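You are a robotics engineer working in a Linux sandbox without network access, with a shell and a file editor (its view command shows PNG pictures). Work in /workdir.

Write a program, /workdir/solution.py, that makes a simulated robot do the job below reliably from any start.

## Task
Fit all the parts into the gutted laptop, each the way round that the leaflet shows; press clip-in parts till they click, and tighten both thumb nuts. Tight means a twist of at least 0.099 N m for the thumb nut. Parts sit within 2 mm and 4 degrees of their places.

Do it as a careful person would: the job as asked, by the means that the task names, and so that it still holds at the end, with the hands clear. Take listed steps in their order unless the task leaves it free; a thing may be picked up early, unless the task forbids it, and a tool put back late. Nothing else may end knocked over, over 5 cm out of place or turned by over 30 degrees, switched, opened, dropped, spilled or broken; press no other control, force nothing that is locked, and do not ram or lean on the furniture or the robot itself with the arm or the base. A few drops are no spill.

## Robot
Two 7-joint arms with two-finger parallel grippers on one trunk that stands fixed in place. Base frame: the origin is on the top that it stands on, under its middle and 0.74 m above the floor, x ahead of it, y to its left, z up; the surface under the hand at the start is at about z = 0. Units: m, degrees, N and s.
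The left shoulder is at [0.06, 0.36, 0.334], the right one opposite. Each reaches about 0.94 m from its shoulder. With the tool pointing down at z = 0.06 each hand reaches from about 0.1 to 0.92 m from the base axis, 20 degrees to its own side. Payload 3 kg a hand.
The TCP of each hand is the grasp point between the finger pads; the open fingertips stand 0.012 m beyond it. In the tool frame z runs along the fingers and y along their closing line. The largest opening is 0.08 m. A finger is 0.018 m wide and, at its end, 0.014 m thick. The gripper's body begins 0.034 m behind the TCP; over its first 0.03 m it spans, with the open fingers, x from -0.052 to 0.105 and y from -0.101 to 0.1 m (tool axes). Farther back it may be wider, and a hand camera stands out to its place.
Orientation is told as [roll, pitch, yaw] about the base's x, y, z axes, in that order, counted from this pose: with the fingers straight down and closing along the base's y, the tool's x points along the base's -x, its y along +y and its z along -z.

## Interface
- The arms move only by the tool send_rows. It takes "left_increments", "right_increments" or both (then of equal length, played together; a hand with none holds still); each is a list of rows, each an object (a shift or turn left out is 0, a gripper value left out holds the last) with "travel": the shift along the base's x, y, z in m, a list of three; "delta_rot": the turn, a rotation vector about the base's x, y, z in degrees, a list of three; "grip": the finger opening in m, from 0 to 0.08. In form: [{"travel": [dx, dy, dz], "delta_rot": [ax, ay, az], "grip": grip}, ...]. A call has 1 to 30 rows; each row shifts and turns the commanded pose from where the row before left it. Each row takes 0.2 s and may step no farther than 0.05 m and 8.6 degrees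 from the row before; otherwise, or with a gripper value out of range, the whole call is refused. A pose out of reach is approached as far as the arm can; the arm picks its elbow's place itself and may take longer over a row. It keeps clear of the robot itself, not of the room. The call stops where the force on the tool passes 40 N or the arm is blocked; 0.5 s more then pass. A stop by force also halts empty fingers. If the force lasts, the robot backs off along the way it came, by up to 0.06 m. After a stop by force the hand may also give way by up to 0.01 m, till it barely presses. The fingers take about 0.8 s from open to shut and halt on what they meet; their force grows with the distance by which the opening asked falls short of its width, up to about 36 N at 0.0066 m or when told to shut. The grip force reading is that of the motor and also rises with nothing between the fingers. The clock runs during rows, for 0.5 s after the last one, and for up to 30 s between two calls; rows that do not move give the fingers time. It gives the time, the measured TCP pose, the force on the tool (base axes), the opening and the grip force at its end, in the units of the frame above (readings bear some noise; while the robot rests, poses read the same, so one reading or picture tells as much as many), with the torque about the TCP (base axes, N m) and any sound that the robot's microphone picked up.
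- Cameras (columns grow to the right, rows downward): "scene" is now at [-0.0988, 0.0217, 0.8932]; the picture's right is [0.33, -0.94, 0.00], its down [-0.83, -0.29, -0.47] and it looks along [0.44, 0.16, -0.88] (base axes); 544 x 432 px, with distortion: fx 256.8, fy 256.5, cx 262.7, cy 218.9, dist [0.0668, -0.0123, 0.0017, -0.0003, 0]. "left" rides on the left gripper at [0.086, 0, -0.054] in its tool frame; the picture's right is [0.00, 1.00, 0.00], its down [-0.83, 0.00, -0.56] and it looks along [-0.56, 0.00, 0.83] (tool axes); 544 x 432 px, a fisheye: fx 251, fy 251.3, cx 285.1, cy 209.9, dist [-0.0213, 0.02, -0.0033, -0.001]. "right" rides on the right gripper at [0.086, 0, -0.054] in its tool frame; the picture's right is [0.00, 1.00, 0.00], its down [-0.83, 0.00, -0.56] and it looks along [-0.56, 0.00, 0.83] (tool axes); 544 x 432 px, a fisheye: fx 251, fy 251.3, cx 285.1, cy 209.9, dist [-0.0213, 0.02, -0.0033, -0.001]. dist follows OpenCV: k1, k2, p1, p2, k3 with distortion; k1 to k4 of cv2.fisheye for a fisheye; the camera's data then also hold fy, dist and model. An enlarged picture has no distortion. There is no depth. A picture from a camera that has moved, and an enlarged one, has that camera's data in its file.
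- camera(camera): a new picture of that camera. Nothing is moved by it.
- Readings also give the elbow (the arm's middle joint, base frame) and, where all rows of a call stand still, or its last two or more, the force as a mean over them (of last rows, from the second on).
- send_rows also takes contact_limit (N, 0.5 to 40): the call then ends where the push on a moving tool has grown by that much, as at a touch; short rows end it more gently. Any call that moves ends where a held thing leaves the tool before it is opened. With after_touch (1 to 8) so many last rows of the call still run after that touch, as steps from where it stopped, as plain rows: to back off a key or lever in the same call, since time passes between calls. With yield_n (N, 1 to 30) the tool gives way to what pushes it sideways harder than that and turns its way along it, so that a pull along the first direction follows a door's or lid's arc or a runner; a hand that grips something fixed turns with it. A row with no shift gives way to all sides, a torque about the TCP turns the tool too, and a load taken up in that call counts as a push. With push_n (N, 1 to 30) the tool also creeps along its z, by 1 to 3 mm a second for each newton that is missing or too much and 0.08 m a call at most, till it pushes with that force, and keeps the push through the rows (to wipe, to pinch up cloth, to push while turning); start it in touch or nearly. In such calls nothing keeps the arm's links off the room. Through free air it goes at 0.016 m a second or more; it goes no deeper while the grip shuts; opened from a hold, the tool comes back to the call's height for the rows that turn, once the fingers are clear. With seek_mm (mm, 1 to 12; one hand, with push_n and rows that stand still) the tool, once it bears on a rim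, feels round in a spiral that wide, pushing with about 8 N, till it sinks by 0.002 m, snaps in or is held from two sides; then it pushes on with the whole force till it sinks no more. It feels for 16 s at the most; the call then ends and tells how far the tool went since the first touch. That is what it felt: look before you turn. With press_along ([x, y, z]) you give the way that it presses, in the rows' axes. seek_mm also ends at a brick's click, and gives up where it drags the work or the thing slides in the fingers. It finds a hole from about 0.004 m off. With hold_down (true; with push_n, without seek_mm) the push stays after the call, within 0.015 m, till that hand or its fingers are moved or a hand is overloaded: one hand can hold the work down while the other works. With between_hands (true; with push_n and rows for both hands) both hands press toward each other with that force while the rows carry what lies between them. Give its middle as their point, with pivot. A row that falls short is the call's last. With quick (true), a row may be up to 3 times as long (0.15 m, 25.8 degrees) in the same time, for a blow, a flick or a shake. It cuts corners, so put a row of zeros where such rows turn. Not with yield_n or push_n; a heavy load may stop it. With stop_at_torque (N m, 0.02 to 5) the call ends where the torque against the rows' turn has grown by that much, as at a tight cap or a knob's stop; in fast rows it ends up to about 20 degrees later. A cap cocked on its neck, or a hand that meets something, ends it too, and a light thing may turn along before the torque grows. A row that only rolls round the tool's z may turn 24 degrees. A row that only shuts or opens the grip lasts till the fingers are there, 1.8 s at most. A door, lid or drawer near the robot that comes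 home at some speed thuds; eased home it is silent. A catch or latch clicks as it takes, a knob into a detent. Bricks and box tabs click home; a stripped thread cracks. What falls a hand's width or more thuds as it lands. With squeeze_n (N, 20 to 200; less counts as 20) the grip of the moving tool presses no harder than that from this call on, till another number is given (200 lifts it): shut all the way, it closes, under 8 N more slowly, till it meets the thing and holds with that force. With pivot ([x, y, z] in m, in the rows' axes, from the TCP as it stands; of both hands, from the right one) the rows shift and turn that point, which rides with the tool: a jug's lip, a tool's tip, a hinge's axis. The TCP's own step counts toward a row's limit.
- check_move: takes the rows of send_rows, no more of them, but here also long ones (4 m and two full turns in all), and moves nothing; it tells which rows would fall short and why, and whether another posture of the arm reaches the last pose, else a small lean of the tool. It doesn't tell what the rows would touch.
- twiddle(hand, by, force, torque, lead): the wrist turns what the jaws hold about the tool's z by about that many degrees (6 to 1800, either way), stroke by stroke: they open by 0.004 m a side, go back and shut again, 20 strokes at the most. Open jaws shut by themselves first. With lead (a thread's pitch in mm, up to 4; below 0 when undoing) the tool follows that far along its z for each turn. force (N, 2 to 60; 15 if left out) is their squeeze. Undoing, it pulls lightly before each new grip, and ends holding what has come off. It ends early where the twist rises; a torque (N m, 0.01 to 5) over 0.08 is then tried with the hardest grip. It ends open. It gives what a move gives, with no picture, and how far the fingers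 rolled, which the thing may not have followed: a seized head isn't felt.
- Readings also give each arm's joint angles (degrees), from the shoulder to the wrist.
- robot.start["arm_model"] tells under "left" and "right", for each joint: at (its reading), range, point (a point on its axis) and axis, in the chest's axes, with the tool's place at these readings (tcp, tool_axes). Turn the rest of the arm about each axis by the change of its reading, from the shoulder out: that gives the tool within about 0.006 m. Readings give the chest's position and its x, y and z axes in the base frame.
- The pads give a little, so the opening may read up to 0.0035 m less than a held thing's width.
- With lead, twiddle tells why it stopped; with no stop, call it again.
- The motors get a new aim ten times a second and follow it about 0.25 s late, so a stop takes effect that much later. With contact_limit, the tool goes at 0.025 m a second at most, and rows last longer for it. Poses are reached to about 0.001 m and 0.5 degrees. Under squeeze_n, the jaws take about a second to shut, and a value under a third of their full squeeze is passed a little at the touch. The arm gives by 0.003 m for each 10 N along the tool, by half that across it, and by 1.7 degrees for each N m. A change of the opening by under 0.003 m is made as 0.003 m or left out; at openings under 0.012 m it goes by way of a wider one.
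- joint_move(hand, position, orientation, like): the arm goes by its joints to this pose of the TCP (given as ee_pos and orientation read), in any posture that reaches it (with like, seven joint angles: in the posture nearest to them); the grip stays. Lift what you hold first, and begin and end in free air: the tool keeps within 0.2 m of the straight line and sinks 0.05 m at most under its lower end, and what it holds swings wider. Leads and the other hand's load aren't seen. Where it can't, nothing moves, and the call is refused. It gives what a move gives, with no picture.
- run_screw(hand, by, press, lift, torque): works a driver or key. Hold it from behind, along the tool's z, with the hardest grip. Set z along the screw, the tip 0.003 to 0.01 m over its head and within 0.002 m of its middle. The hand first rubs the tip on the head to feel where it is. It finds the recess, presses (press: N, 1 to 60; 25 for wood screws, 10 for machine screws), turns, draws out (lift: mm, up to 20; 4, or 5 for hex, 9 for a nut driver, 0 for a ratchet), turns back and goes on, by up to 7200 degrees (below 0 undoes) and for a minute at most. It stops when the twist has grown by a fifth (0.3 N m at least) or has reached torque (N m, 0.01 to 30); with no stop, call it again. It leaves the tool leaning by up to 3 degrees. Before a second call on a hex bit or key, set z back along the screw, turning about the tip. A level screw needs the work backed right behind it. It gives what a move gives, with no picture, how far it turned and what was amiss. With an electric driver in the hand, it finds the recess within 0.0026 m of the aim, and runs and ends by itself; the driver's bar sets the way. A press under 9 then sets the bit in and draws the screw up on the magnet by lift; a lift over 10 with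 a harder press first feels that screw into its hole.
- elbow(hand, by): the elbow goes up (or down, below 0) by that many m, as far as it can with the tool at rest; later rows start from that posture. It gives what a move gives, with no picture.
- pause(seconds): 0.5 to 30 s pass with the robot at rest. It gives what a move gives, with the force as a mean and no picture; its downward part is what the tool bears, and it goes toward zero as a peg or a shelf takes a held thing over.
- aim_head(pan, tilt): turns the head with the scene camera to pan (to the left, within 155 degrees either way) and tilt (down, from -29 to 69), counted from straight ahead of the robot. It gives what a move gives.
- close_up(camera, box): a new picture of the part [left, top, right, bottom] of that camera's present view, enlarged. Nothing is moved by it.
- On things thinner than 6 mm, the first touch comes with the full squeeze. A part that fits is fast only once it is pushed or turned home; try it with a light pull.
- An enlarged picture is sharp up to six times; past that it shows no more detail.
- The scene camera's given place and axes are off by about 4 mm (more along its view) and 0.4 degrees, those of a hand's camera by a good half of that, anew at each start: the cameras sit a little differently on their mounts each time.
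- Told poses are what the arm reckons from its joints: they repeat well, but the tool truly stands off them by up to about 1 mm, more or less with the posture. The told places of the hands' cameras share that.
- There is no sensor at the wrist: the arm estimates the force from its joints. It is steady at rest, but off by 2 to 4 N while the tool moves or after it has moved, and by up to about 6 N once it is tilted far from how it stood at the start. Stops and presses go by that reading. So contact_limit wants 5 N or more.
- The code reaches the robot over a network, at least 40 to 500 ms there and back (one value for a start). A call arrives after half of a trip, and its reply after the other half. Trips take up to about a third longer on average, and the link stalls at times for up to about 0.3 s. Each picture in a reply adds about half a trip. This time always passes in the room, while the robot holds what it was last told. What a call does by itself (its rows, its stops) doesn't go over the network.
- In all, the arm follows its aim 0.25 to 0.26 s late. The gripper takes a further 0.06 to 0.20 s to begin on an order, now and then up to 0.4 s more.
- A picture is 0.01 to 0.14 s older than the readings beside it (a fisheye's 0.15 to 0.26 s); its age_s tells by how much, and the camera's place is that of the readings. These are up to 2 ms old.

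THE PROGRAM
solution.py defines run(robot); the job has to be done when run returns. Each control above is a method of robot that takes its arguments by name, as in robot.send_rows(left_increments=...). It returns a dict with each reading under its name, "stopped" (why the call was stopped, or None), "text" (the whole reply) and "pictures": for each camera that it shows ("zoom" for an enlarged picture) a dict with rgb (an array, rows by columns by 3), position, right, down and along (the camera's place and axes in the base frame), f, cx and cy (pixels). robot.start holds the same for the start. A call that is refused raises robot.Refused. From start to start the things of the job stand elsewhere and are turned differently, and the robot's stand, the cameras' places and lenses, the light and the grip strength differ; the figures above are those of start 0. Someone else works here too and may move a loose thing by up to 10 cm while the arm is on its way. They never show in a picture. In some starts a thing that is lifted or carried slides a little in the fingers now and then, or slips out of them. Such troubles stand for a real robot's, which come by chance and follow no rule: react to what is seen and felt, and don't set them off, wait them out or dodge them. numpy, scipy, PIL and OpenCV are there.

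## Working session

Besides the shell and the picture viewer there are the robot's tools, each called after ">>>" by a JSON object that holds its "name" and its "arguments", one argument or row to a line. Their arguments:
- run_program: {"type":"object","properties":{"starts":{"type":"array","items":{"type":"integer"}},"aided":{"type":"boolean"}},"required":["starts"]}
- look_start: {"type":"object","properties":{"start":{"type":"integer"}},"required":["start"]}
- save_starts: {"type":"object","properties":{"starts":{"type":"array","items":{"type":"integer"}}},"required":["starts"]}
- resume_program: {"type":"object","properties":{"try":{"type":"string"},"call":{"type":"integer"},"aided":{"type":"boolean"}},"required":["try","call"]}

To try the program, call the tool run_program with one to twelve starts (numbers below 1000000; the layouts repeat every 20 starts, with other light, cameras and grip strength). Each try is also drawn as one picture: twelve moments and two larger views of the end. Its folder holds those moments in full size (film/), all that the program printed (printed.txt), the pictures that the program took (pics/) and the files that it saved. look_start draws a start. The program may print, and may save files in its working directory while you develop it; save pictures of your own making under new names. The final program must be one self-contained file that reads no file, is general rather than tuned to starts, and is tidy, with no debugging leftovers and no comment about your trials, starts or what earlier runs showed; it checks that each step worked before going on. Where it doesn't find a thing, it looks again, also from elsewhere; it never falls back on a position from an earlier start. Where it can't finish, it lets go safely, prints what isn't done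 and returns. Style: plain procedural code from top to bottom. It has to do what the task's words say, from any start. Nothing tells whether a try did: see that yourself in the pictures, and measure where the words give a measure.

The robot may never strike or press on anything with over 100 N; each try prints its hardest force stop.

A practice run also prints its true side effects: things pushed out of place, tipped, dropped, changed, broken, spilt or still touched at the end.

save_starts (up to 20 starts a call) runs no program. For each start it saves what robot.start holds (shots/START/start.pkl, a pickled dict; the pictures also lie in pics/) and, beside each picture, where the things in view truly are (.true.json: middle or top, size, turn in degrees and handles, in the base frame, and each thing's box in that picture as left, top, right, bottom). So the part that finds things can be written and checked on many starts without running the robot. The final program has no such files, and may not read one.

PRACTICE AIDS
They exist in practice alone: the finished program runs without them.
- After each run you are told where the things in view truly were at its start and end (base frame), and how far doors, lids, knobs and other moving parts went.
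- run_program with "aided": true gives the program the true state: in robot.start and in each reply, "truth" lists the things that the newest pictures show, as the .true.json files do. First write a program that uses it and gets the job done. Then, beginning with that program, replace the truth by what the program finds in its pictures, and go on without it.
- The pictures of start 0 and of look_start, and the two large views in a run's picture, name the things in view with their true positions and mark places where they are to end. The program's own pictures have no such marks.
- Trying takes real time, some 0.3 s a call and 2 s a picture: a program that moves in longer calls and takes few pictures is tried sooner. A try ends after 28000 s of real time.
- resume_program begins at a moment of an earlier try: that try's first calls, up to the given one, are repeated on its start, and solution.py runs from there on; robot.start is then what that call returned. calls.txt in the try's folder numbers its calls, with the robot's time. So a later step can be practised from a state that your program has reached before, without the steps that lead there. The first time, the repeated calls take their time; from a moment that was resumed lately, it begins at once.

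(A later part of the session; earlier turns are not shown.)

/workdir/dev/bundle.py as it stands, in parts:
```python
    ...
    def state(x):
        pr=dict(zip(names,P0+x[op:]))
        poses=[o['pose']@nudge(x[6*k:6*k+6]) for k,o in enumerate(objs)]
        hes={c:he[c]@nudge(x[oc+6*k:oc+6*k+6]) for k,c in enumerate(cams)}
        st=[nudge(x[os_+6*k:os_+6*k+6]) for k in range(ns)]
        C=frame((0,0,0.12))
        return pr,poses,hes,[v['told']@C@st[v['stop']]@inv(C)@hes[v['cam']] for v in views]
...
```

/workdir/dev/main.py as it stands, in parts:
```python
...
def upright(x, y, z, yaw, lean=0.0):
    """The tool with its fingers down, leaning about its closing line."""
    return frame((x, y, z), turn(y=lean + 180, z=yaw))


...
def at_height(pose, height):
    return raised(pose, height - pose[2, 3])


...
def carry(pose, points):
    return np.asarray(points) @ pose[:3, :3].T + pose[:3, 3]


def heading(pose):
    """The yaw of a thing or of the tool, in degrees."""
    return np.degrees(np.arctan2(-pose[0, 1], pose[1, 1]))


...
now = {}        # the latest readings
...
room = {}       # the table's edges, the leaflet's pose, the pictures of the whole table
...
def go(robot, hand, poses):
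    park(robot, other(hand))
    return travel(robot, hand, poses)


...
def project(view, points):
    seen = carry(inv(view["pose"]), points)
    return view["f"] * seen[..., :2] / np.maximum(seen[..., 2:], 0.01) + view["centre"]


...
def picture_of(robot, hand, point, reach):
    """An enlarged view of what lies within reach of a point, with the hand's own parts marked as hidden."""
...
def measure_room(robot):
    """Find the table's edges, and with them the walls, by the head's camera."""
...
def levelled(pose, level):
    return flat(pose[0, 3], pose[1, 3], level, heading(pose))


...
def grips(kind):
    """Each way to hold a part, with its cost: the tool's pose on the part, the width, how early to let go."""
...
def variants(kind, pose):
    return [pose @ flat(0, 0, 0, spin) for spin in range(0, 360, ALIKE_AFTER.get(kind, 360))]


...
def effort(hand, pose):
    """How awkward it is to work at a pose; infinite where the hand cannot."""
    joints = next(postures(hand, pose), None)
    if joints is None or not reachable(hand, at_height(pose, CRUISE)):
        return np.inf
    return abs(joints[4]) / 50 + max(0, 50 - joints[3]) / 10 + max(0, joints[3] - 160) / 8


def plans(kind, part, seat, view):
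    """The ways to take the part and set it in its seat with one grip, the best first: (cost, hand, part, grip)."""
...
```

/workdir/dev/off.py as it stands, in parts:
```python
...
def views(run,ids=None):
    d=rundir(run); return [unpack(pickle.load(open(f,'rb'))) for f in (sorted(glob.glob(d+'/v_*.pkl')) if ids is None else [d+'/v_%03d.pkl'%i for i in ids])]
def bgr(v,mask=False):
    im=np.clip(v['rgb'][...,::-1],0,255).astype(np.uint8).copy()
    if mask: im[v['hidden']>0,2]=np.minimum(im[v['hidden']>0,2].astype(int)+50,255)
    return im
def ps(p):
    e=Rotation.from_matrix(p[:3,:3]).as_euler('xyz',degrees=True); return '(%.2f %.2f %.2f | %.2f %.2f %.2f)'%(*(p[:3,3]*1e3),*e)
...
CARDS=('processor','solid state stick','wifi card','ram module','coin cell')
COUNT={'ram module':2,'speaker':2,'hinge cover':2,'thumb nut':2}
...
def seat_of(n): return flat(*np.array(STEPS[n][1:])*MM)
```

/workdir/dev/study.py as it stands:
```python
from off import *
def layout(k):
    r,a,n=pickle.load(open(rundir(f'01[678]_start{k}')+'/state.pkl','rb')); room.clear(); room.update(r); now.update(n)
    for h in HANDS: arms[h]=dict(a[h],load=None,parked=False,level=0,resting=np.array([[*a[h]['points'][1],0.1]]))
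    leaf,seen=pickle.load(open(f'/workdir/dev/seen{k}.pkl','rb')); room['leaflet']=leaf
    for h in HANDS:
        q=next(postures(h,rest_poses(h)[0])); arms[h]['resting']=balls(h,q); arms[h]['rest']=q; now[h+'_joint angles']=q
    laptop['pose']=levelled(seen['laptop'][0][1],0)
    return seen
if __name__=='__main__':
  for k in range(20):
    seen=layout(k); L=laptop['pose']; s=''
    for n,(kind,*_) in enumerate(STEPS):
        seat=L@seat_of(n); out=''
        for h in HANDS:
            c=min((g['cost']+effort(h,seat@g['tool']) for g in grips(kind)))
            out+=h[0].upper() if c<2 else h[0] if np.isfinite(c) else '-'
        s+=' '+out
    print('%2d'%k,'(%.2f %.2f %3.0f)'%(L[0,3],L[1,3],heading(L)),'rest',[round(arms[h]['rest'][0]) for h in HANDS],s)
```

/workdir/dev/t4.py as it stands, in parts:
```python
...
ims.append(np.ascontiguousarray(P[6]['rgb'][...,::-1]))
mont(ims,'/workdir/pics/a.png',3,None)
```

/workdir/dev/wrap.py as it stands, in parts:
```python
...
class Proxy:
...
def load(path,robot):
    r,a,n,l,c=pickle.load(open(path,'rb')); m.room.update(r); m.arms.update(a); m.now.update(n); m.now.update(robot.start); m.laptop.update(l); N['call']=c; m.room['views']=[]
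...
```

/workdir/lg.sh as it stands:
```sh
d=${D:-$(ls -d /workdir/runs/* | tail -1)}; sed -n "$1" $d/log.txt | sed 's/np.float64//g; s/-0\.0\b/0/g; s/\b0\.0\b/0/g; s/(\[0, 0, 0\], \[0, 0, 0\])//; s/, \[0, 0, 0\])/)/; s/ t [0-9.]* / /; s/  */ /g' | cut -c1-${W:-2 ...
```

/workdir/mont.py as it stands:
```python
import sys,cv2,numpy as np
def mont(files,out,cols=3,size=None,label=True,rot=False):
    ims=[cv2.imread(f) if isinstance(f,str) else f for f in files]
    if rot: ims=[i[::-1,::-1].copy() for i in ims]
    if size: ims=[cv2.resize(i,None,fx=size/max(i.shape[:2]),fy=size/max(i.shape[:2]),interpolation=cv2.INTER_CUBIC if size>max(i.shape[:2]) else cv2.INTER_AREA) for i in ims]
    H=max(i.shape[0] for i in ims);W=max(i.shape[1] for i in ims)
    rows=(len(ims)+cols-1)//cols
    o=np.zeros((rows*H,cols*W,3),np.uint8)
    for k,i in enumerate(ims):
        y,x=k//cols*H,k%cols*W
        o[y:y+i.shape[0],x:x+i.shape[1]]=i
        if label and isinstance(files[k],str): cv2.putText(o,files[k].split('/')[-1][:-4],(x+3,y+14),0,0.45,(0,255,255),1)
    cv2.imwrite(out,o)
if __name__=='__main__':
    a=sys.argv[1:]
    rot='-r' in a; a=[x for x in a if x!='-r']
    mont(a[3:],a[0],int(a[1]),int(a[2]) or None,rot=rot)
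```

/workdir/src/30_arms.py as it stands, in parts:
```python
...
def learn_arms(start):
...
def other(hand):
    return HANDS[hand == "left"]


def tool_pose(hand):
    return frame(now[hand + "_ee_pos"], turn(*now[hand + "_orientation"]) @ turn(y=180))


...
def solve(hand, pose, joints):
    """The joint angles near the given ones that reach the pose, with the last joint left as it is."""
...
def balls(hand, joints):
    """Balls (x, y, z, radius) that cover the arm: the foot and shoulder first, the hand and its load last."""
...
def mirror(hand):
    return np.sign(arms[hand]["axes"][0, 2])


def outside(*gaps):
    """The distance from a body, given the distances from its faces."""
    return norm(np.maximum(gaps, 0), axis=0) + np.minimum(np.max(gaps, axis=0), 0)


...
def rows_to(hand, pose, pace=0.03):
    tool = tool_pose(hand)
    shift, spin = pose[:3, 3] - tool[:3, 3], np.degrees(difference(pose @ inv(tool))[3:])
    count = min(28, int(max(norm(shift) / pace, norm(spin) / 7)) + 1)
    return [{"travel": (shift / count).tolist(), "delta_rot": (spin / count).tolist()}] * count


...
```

```bash
cd /workdir; W=200 sh lg.sh '/^ *\(119[3-9]\|120[0-2]\) /p' | cut -c1-150; cat > dev/study2.py <<'E'
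from study import *
m.crowding=lambda *a:0
for k in map(int,sys.argv[1:]):
    seen=layout(k); L=laptop['pose']; s=''; used={}
    for n,(kind,*_) in enumerate(STEPS):
        seat=L@seat_of(n); i=used.get(kind,0); used[kind]=i+1
        if len(seen[kind])<=i or seen[kind][i][0]<0.25: s+=' %s:?'%kind; continue
        parts=[p for _,p in seen[kind][:COUNT.get(kind,1)]]
        part=parts[i]
        if kind!='main board': part=levelled(part,TRAY if kind in CARDS else 0)
        P=plans(kind,part,seat,None)
        if not P:
            c={h:min((g['cost']+effort(h,p@g['tool']) for g in grips(kind) for p in variants(kind,part)[:6])) for h in HANDS}
            s+=' | %s NONE (%.2f %.2f) pick %s'%(kind,part[0,3],part[1,3],{h[0]:round(float(x),1) for h,x in c.items() if np.isfinite(x)})
        elif P[0][0]>4.5: s+=' | %s %.1f %s'%(kind,P[0][0],P[0][1][0])
    print(k,s,flush=True)
E
cd dev; export OMP_NUM_THREADS=1 OPENBLAS_NUM_THREADS=1; (python study2.py 0 1 2 3 4 5 6 7 8 9 > /tmp/a &  python study2.py 10 11 12 13 14 15 16 17 18 19 > /tmp/b; wait); cat /tmp/a /tmp/b
```

```text
1193 492 send r ([0, 0, -4.0]) (584.2 144.5 27.7) [0, 0.1, -165.3] F [-0.4, -0.2, -1.8] gap 0.0676 gf 0 stops so far: 1, the hardest at 40 N
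1194 493 send r ([0, 0.1, -4.0]) (584.1 144.7 23.9) [0, 0.1, -165.3] F [-1.5, -1.7, -0.7] gap 0.0676 gf 0 stops so far: 1, the hardest at 40 N
1195 493 send r ([0, 0, -4.0]) (584.2 144.7 19.9) [0, 0.1, -165.2] F [-0.8, -2.7, -1.5] gap 0.0676 gf 0.1 stops so far: 1, the hardest at 40 N
1196 494 send r ([0, 0, -3.7]) (584.3 144.8 16.2) [0, 0.1, -165.2] F [0.4, -1.2, -0.2] gap 0.0676 gf 0 stops so far: 1, the hardest at 40 N
1197 494 send r (584.3 144.8 16.3) [0, 0.1, -165.2] F [0.4, -1.1, -0.3] gap 0.0568 gf 0.1 stops so far: 1, the hardest at 40 N
1198 495 send r (584.4 144.8 16.3) [0, 0.2, -165.2] F [-0.2, -0.9, 0.6] gap 0.0556 gf 17.5 stops so far: 1, the hardest at 40 N
1199 495 send r (584.4 144.8 16.3) [0, 0.2, -165.2] F [-2.3, -1.3, 0.2] gap 0.0552 gf 34.6 stops so far: 1, the hardest at 40 N
1200 496 send r ([0, 0, 12.0]) (583.7 144.5 28.0) [0, 0.2, -165.2] F [0.5, -0.3, -3.7] gap 0.0552 gf 35.1 stops so far: 1, the hardest at 40 N
1201 496 send r ([0, 0, 42.0]) (583.8 144.4 70.2) [0, 0.2, -165.2] F [-0.1, -0.2, -2.7] gap 0.0552 gf 34.9 stops so far: 1, the hardest at 40 N
1202 497 picture 65 right [0.595 0.15 0.062] 0.10939651379797943
1202 497 fit check_load v 65 (583.48 144.73 54.45 | -0.08 -0.01 14.83) d (0.03 0.50 -0.00 | -0.05 -0.00 0.08) ±(0.11 0.05 0.10 | 0.32 0.13 0.07) share
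1202 497 fit check_load v 65 (583.49 144.75 54.47 | -0.13 0.02 14.82) d (0.04 0.52 0.03 | -0.10 0.03 0.07) ±(0.13 0.06 0.15 | 0.44 0.16 0.08) share 0.
1202 497 fit check_load v 65 (583.53 144.78 54.52 | -0.06 0.05 14.80) d (0.09 0.53 0.07 | -0.03 0.06 0.05) ±(0.18 0.06 0.17 | 0.45 0.17 0.08) share 0.
1202 497 <pick 13.8s (-0.23 -0.42 0.05 | -0.08 -0.19 -0.03)
1202 497 CHECKPOINT picked16 call 1202
1202 497 <set_in TROUBLE the right hand has no clear way to its aim
0 
1  | charging jack NONE (0.06 0.03) pick {} | battery NONE (0.53 0.09) pick {} | speaker 5.0 r
2  cooling fan:? | thumb nut 5.6 r | speaker 5.5 l | speaker 4.9 r
3  cooling fan:? | hinge cover 5.3 l | battery NONE (0.57 0.28) pick {'l': 0.0} | speaker 5.3 r
4  | battery NONE (0.55 0.11) pick {}
5  | speaker 5.3 r
6  cooling fan:? | thumb nut 6.1 r | hinge cover NONE (0.12 -0.06) pick {} | charging jack 5.5 l
7  | speaker 7.5 r
8  | thumb nut 6.5 r | speaker 7.0 r
9  | ram module 6.0 l | thumb nut 6.3 l | battery NONE (0.61 0.47) pick {} | speaker 5.3 l
10  | wifi card NONE (0.21 -0.33) pick {} cooling fan:? | thumb nut 6.6 l | hinge cover 6.3 l | hinge cover 5.5 l
11  | port board NONE (0.10 0.17) pick {'l': 5.7}
12  cooling fan:? thumb nut:? | charging jack 5.5 l | speaker NONE (0.63 -0.02) pick {}
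13  | main board 6.1 l | hinge cover NONE (0.13 -0.06) pick {} | charging jack NONE (-0.04 0.08) pick {} | battery NONE (0.52 0.19) pick {'l': 0.0, 'r': 0.0} | speaker 7.9 l
14  charging jack:?
15  | ram module NONE (0.14 -0.05) pick {} cooling fan:? | charging jack NONE (-0.07 0.09) pick {} | speaker 6.3 r
16  | main board 6.4 l | battery NONE (0.52 0.20) pick {} | speaker 5.8 l
17  | port board NONE (0.05 0.16) pick {} | battery 5.9 l | speaker 11.0 l
18  cooling fan:? | battery 8.6 l | speaker 7.8 l
19  cooling fan:? | battery 8.2 l
```

```bash
cd /workdir; cat > dev/why.py <<'E'
from study import *
def terms(hand,joints):
    own=balls(hand,joints); beside=arms[other(hand)]['resting']
    x,y,z=own[5:,:3].T; r=own[5:,3]
    T={'back':room['back']-x-r,'side':np.minimum(room['left']-y,y-room['right'])-r,'bench':outside(x-room['front']+0.14,z-0.25)-r,'pole':np.hypot(x,y)-0.028-r,'polefoot':outside(np.hypot(x,y)-0.058,z-0.05)-r,
       'bar':outside(np.abs(x+0.028)-0.104,np.abs(y)-0.038,np.abs(z-0.093)-0.014)-r}
    along,behind,_=carry(inv(room['leaflet']),own[5:,:3]).T
    T['leaf']=outside(np.abs(along)-0.218,np.maximum(0.485*z-0.875*behind-0.006,z-0.28))-r
    out={k:(v.min(),int(v.argmin())+5) for k,v in T.items()}
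    d=norm(own[11:,None,:3]-own[:5,:3],axis=2)-own[11:,None,3]-own[:5,3]-0.012; i,j=np.unravel_index(d.argmin(),d.shape); out['own']=(d.min(),(int(i)+11,int(j)))
    d=norm(own[5:,None,:3]-beside[:,:3],axis=2)-own[5:,None,3]-beside[:,3]-0.02; i,j=np.unravel_index(d.argmin(),d.shape); out['other']=(d.min(),(int(i)+5,int(j)))
    out['fold']=(0.005*(175-joints[3]-20*max(0,np.sin(mirror(hand)*joints[4]*DEGREE))),0)
    return out
def raw(hand,pose):
    x,y,_=pose[:3,3]-arms[hand]['points'][0]; bearing,side,(low,high)=np.degrees(np.arctan2(y,x)),mirror(hand),arms[hand]['range'][6]
    for swing in PLAIN+FLIPPED+(45,-45,70,-70,95):
        roll,out=(side*(bearing-heading(pose)+swing)-low)%360+low,swing/140
        if low+8<roll<high-8:
            j=solve(hand,pose,[side*(bearing+10*out),10,-15*side*out,140+18*abs(out),-147*side*out,30-38*abs(out),roll])
            if j is not None: yield swing,j
def why(kind,poses,label):
    for h in HANDS:
        best=None
        for g in grips(kind):
            for p in poses:
                for sw,j in raw(h,p@g['tool']):
                    T=terms(h,j); k=min(T,key=lambda k:T[k][0])
                    sc=T[k][0]
                    for z in (CRUISE,):
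                        j2=solve(h,at_height(p@g['tool'],z),j)
                        if j2 is None: sc-=1
                        else:
                            T2=terms(h,j2); k2=min(T2,key=lambda k:T2[k][0])
                            if T2[k2][0]<sc: sc=T2[k2][0]; T=T2; k=k2; k+=''
                    if best is None or sc>best[0]: best=(sc,k,T[k][1],sw,round(g['cost'],1),j.round())
        print('   ',label,h,'r %.3f'%norm(poses[0][:2,3]-arms[h]['points'][0,:2]),None if best is None else ('%.0f mm'%(best[0]*1e3),*best[1:]))
if __name__=='__main__':
  for k,kind,i in ((1,'charging jack',0),(1,'battery',0),(4,'battery',0),(9,'battery',0),(16,'battery',0),(12,'speaker',-1),(6,'hinge cover',-1),(13,'hinge cover',-1),(13,'charging jack',0),(15,'charging jack',0),(15,'ram module',-1),(10,'wifi card',0),(17,'port board',0),(11,'port board',0)):
    seen=layout(k)
    for _,part in seen[kind][:COUNT.get(kind,1)]:
        part=levelled(part,TRAY if kind in CARDS else 0)
        if any(np.isfinite(effort(h,p@g['tool'])) for h in HANDS for g in grips(kind) for p in variants(kind,part)) and COUNT.get(kind,1)>1: continue
        print(k,kind,ps(part),'back %.3f front %.3f'%(room['back'],room['front'])); why(kind,variants(kind,part),'')
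E
cd dev; python why.py
```

```text
1 charging jack (64.75 28.47 0.00 | 0.00 0.00 -139.32) back 0.664 front -0.108
     left r 0.332 ('-17 mm', 'bar', 18, 70, 4.7, array([  7.,  52.,  64., 167.,  42., -27.,  58.]))
     right r 0.389 ('-17 mm', 'bar', 18, -20, 4.7, array([ 60.,  26.,  21., 140.,  14.,  38.,  27.]))
1 battery (534.93 93.36 0.00 | 0.00 0.00 7.92) back 0.664 front -0.108
     left r 0.544 ('0 mm', 'leaf', 17, -45, 4.7, array([ 73.,  43., -42., 136., -30., -11.,  83.]))
     right r 0.657 ('-0 mm', 'leaf', 17, 0, 4.7, array([ 79.,  51., -30., 115.,  18.,   1.,  36.]))
4 battery (547.18 113.16 0.00 | 0.00 0.00 -1.11) back 0.728 front -0.052
     left r 0.546 ('-30 mm', 'leaf', 13, -45, 4.7, array([  67.,   44.,  -41.,  137.,  -31.,  -18., -109.]))
     right r 0.679 ('-30 mm', 'leaf', 13, 0, 4.7, array([  84.,   56.,  -36.,  108.,   21.,   11., -134.]))
9 battery (612.58 471.42 0.00 | 0.00 0.00 -15.26) back 0.720 front -0.056
     left r 0.563 ('-31 mm', 'leaf', 17, 20, 2.5, array([ 31.,  52., -43., 107.,  36.,  52., -46.]))
     right r 0.998 None
16 battery (518.96 202.91 0.00 | 0.00 0.00 -1.06) back 0.676 front -0.104
     left r 0.485 ('-0 mm', 'leaf', 17, 95, 4.7, array([ 84.,  49., -47., 133., 131.,  15., -77.]))
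     right r 0.726 ('-0 mm', 'leaf', 17, 45, 4.7, array([ 53.,  52.,   1.,  91., -51.,  30.,  98.]))
12 speaker (628.07 -23.38 0.00 | 0.00 0.00 178.76) back 0.716 front -0.060
     left r 0.685 ('-14 mm', 'leaf', 17, 20, 0.0, array([ 59.,  56., -30.,  90.,  36.,  44.,  13.]))
     right r 0.660 ('-14 mm', 'leaf', 17, 0, 0.0, array([31., 46.,  0., 99.,  0., 35., 32.]))
6 hinge cover (116.38 -61.76 0.00 | 0.00 0.00 -41.11) back 0.712 front -0.060
     left r 0.425 ('-14 mm', 'bar', 13, 20, 4.7, array([ 20.,  39.,  44., 157.,  -5., -14., -71.]))
     right r 0.304 ('-14 mm', 'bar', 17, 20, 4.7, array([  5.,  39.,  56., 149., -38.,  44.,  49.]))
13 hinge cover (130.61 -60.61 0.00 | 0.00 0.00 -22.65) back 0.672 front -0.096
     left r 0.427 ('7 mm', 'bar', 13, -45, 4.7, array([ 28.,  53.,  57., 124., -59.,  73.,  14.]))
     right r 0.308 ('-5 mm', 'bar', 13, 95, 4.7, array([ -20.,   51.,   61.,  167., -148.,   46.,  -75.]))
13 charging jack (-40.72 77.35 0.00 | 0.00 0.00 154.06) back 0.672 front -0.096
     left r 0.300 ('-32 mm', 'bar', 14, 45, 4.7, array([ 44.,  24.,  49., 163.,  30.,  14.,  36.]))
     right r 0.449 ('-32 mm', 'bar', 13, 95, 4.7, array([  54.,   43.,   26.,  129., -123.,  -13., -137.]))
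15 charging jack (-65.27 88.30 0.00 | 0.00 0.00 42.24) back 0.612 front -0.156
     left r 0.299 ('-9 mm', 'pole', 11, 140, 4.7, array([ 145.,   16.,  -27.,  163.,  148.,   28., -164.]))
     right r 0.465 ('-22 mm', 'pole', 12, 0, 4.7, array([ 47.,  45.,  46., 129., -17.,  38.,  62.]))
15 ram module (143.22 -47.60 14.00 | 0.00 0.00 -91.88) back 0.612 front -0.156
     left r 0.416 ('-26 mm', 'bar', 17, -20, 0.0, array([  60.,   22.,   12.,  149.,  -27.,   10., -173.]))
     right r 0.323 ('-26 mm', 'bar', 13, 0, 0.0, array([  75.,   15.,   -0.,  166.,   -0.,   -1., -193.]))
10 wifi card (206.43 -333.57 14.00 | 0.00 0.00 -87.58) back 0.684 front -0.104
     left r 0.709 ('-54 mm', 'other', (26, 4), -20, 0.0, array([ 52.,  60.,  33.,  83., -39.,  49., -80.]))
     right r 0.149 ('-27 mm', 'own', (26, 3), 140, 0.0, array([ -10.,   14.,    5.,  168., -155.,    3.,  -32.]))
17 port board (48.30 163.32 0.00 | 0.00 0.00 -113.66) back 0.728 front -0.052
     left r 0.197 ('-11 mm', 'own', (12, 3), 95, 0.0, array([ 139.,   19.,  -20.,  166.,  120.,    7., -114.]))
     right r 0.523 ('-4 mm', 'other', (26, 2), 20, 2.5, array([ 47.,  45.,  41., 119., -34.,  46.,  45.]))
11 port board (97.45 166.13 0.00 | 0.00 0.00 -96.64) back 0.720 front -0.056
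     left r 0.198 ('-6 mm', 'fold', 0, -20, 4.7, array([ 69.,  13.,  11., 166., -21.,  30.,   4.]))
     right r 0.527 ('12 mm', 'pole', 12, 45, 2.5, array([  82.,   32.,   -4.,  136.,  -52.,   -4., -132.]))
```

```bash
cd /workdir; cat > dev/show.py <<'E'
from study import *
def best_view(k,point):
    V=views(f'01[678]_start{k}')
    return min(V,key=lambda v:norm(v['point'][:2]-point[:2]))
ims=[]
for k,pt in ((4,(.547,.113)),(9,(.61,.47)),(12,(.63,-.02)),(1,(.535,.09)),(16,(.52,.2)),(3,(.57,.28))):
    layout(k); v=best_view(k,np.array(pt)); im=bgr(v)
    P=project(v,carry(room['leaflet'],[(-.218,0,0),(.218,0,0),(.218,.155,.28),(-.218,.155,.28)]))
    cv2.polylines(im,[P[:3].astype(np.int32)],False,(255,0,255),1); cv2.polylines(im,[P[[0,3]].astype(np.int32)],False,(255,0,255),1)
    cv2.putText(im,str(k),(5,25),0,.9,(0,255,255),2); ims.append(cv2.resize(im,None,fx=.75,fy=.75))
cv2.imwrite('/workdir/pics/a.png',np.vstack([np.hstack(ims[:3]),np.hstack(ims[3:])]))
E
cd dev; python show.py
```

```text
(no output)
```

View /workdir/pics/a.png

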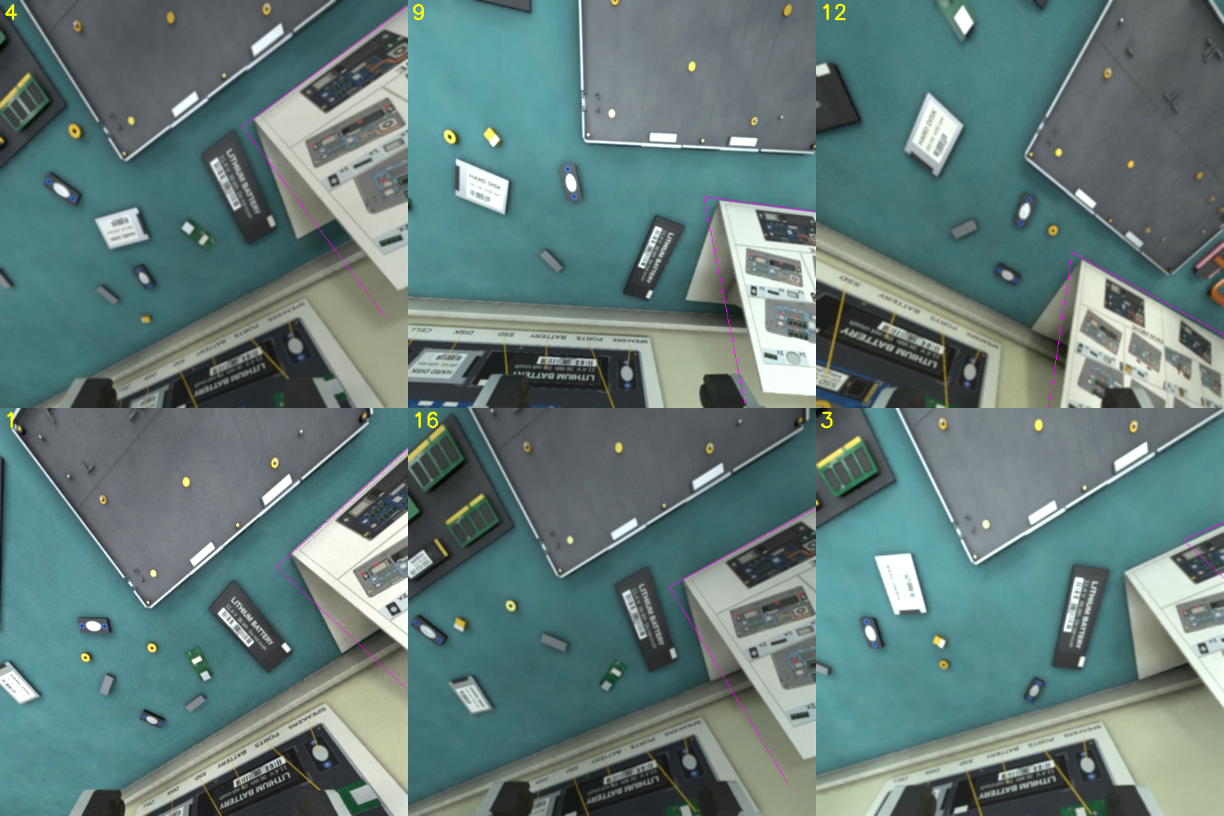

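```bash
cd /workdir; cat > dev/show.py <<'E'
from study import *
ims=[]
for k,pt in ((1,(.065,.028)),(13,(-.04,.077)),(15,(-.065,.088)),(15,(.143,-.048)),(10,(.206,-.334)),(14,(.69,.17))):
    layout(k); V=views(f'01[678]_start{k}'); p=np.array([*pt,0])
    V=[v for v in V if (project(v,p)>20).all() and (project(v,p)<524).all() and not v['hidden'][tuple(project(v,p).astype(int)[::-1])]]
    v=min(V,key=lambda v:norm(v['pose'][:2,3]*(1,1)-pt)); im=bgr(v)
    cv2.circle(im,tuple(project(v,p).astype(int)),22,(255,0,255),1)
    for z in (0.079,0.107): cv2.polylines(im,[project(v,[(-.132,-.038,z),(.076,-.038,z),(.076,.038,z),(-.132,.038,z)]).astype(np.int32)],True,(0,255,255),1)
    cv2.putText(im,str(k),(5,25),0,.9,(0,255,255),2); ims.append(cv2.resize(im,None,fx=.75,fy=.75))
cv2.imwrite('/workdir/pics/a.png',np.vstack([np.hstack(ims[:3]),np.hstack(ims[3:])]))
E
cd dev; python show.py
```

```text
(no output)
```

View /workdir/pics/a.png

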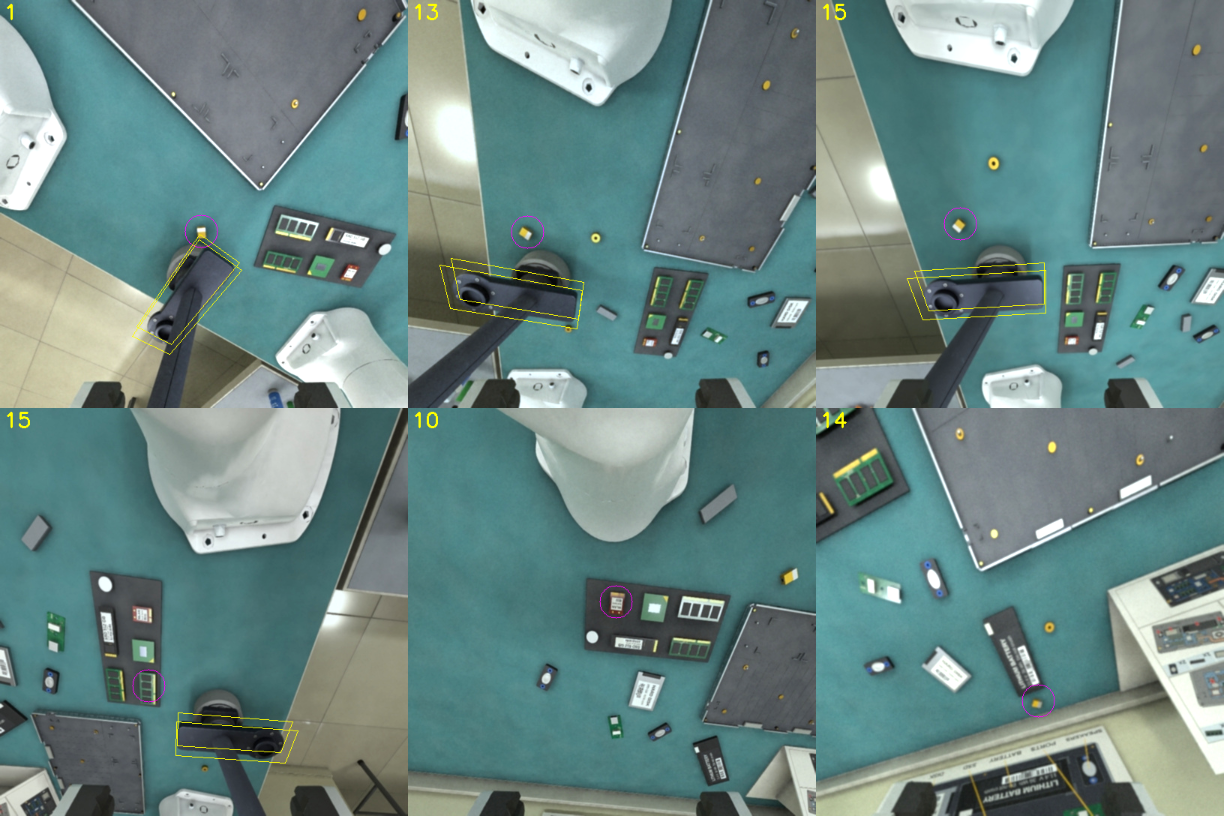

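```bash
cd /workdir; cat > solution.py <<'E'
import sys; sys.path.insert(0,'/workdir/dev')
from wrap import *
def run(robot):
    robot=Proxy(robot); m.now.update(robot.start); m.learn_arms(robot.start); m.measure_room(robot)
    r,a,n=pickle.load(open(sorted(__import__('glob').glob('/workdir/runs/01[678]_start1'))[-1]+'/state.pkl','rb'))
    m.room['leaflet']=pickle.load(open('/workdir/dev/seen1.pkl','rb'))[0]
    h='right'
    def ask(p):
        rows=m.rows_to(h,p,0.01)
        r=robot.check_move(**{h+'_increments':rows}); print(ps(m.tool_pose(h)),'->',ps(p),len(rows),r['text'][:600])
    m.go(robot,h,[m.upright(0.26,0,0.05,0)])
    ask(m.upright(0.0,0,0.05,0))
    m.go(robot,h,[m.upright(0.26,0,0.05,180)])
    ask(m.upright(0.0,0,0.05,180))
    m.go(robot,h,[m.upright(0.26,0,0.25,180)])
    ask(m.upright(0.0,0,0.25,180))
    m.go(robot,h,[m.upright(0.30,0.3,0.05,0)])
    ask(m.upright(0.08,0.34,0.05,0))
    for k,(p,pt) in enumerate(((m.upright(0.25,0.0,0.14,180,-35),(0.03,0,0.07)),(m.upright(0.1,-0.16,0.1,100,-30),(0.0,0,0.07)),(m.upright(0.2,0.12,0.08,215,-20),(0.0,0,0.07)))):
        try:
            m.go(robot,h,[p]); m.picture_of(robot,h,np.array(pt),0.13)
        except m.Trouble as e: print(e)
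E
```

```text
(no output)
```

>>> {"name": "run_program", "arguments": {
  "starts": [1]
}}

```text
start 1: the program ran to its end; ended at 39 s after 27 calls; force stops 0; side effects: none; picture: runs/039_start1/film.png
truly, at the start (base frame, m): gutted laptop middle [0.296, 0.153, 0.009], turned -93.0 degrees; main board middle [0.177, 0.535, 0.018], turned -169.0 degrees; heat sink middle [0.379, 0.459, 0.009], turned -79.0 degrees; cooling fan middle [0.319, 0.701, 0.005], turned -114.0 degrees; port board middle [0.524, -0.017, 0.005], turned 170.0 degrees; laptop speaker middle [0.555, -0.175, 0.005], turned -68.0 degrees; laptop speaker middle [0.359, -0.115, 0.005], turned 141.0 degrees; processor middle [0.145, -0.186, 0.015], turned -66.0 degrees; ram module middle [0.11, -0.121, 0.016], turned -66.0 degrees; ram module middle [0.167, -0.096, 0.016], turned -66.0 degrees; solid state stick middle [0.208, -0.185, 0.016], turned -66.0 degrees; wifi card middle [0.169, -0.241, 0.016], turned -66.0 degrees; coin cell middle [0.233, -0.252, 0.016], turned -66.0 degrees; thumb nut middle [0.384, -0.172, 0.005], turned 27.0 degrees; thumb nut middle [0.446, -0.064, 0.005], turned -48.0 degrees; hinge cover middle [0.443, -0.186, 0.005], turned 112.0 degrees
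truly, at the end (base frame, m): gutted laptop middle [0.296, 0.153, 0.009], turned -93.0 degrees; main board middle [0.177, 0.535, 0.018], turned -169.0 degrees; heat sink middle [0.379, 0.459, 0.009], turned -79.0 degrees; cooling fan middle [0.319, 0.701, 0.005], turned -114.0 degrees; port board middle [0.524, -0.017, 0.005], turned 170.0 degrees; laptop speaker middle [0.555, -0.175, 0.005], turned -68.0 degrees; laptop speaker middle [0.359, -0.115, 0.005], turned 141.0 degrees; processor middle [0.145, -0.186, 0.015], turned -66.0 degrees; ram module middle [0.11, -0.121, 0.016], turned -66.0 degrees; ram module middle [0.167, -0.096, 0.016], turned -66.0 degrees; solid state stick middle [0.208, -0.185, 0.016], turned -66.0 degrees; wifi card middle [0.169, -0.241, 0.016], turned -66.0 degrees; coin cell middle [0.233, -0.252, 0.016], turned -66.0 degrees; thumb nut middle [0.384, -0.172, 0.005], turned 27.0 degrees; thumb nut middle [0.446, -0.064, 0.005], turned -48.0 degrees; charging jack middle [0.066, 0.031, 0.006], turned -139.0 degrees
(259.60 -0.20 49.30 | -179.80 -0.10 -179.90) -> (0.00 0.00 50.00 | 180.00 0.00 180.00) 26 right hand would fall short: row 14, 15, 16, 17, 18, 19, 20, 21, 22, 23, 24, 25, 26 (row 14: the arm would meet the robot's body; short by 0.005 m and 0.0 degrees; no clear posture reaches the last pose from here)
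(259.80 -0.10 50.40 | 180.00 0.10 -0.10) -> (0.00 0.00 50.00 | 180.00 0.00 -0.00) 26 right hand would fall short: row 19, 20, 21, 22, 23, 24, 25, 26 (row 19: the arm would meet the robot's body; short by 0.006 m and 0.0 degrees; no clear posture reaches the last pose from here)
(260.20 -0.10 250.30 | -179.90 0.00 -0.20) -> (0.00 0.00 250.00 | 180.00 0.00 -0.00) 27 right hand would fall short: row 25, 26, 27 (row 25: the arm would meet the robot's body; short by 0.008 m and 0.0 degrees; no clear posture reaches the last pose from here; it does with the tool turned by [0.0, 30.0, 0.0] degrees about the base axes)
(299.70 300.00 50.20 | 179.80 0.00 179.90) -> (80.00 340.00 50.00 | 180.00 0.00 180.00) 23 right hand would fall short: row 4, 5, 6, 7, 8, 9, 10, 11, 12, 13, 14, 15, 16, 17, 18, 19, 20, 21, 22, 23 (row 4: the arm would meet the robot's body; short by 0.004 m and 0.0 degrees; no clear posture reaches the last pose from here)
the right hand has no clear way to its aim
```

```bash
cd /workdir; python - <<'E'
import sys; sys.path.insert(0,'dev')
from off import *
V=views('039_start1')
ims=[]
for v in V:
    im=bgr(v)
    for z in (0.079,0.107): cv2.polylines(im,[project(v,[(-.132,-.038,z),(.076,-.038,z),(.076,.038,z),(-.132,.038,z)]).astype(np.int32)],True,(0,255,255),1)
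    ims.append(im); print(ps(v['pose']))
cv2.imwrite('pics/a.png',np.hstack(ims))
E
```

```text
(351.60 -0.10 135.60 | 110.92 -0.09 -90.13)
(281.30 176.40 102.10 | 125.63 -0.19 -55.21)
```

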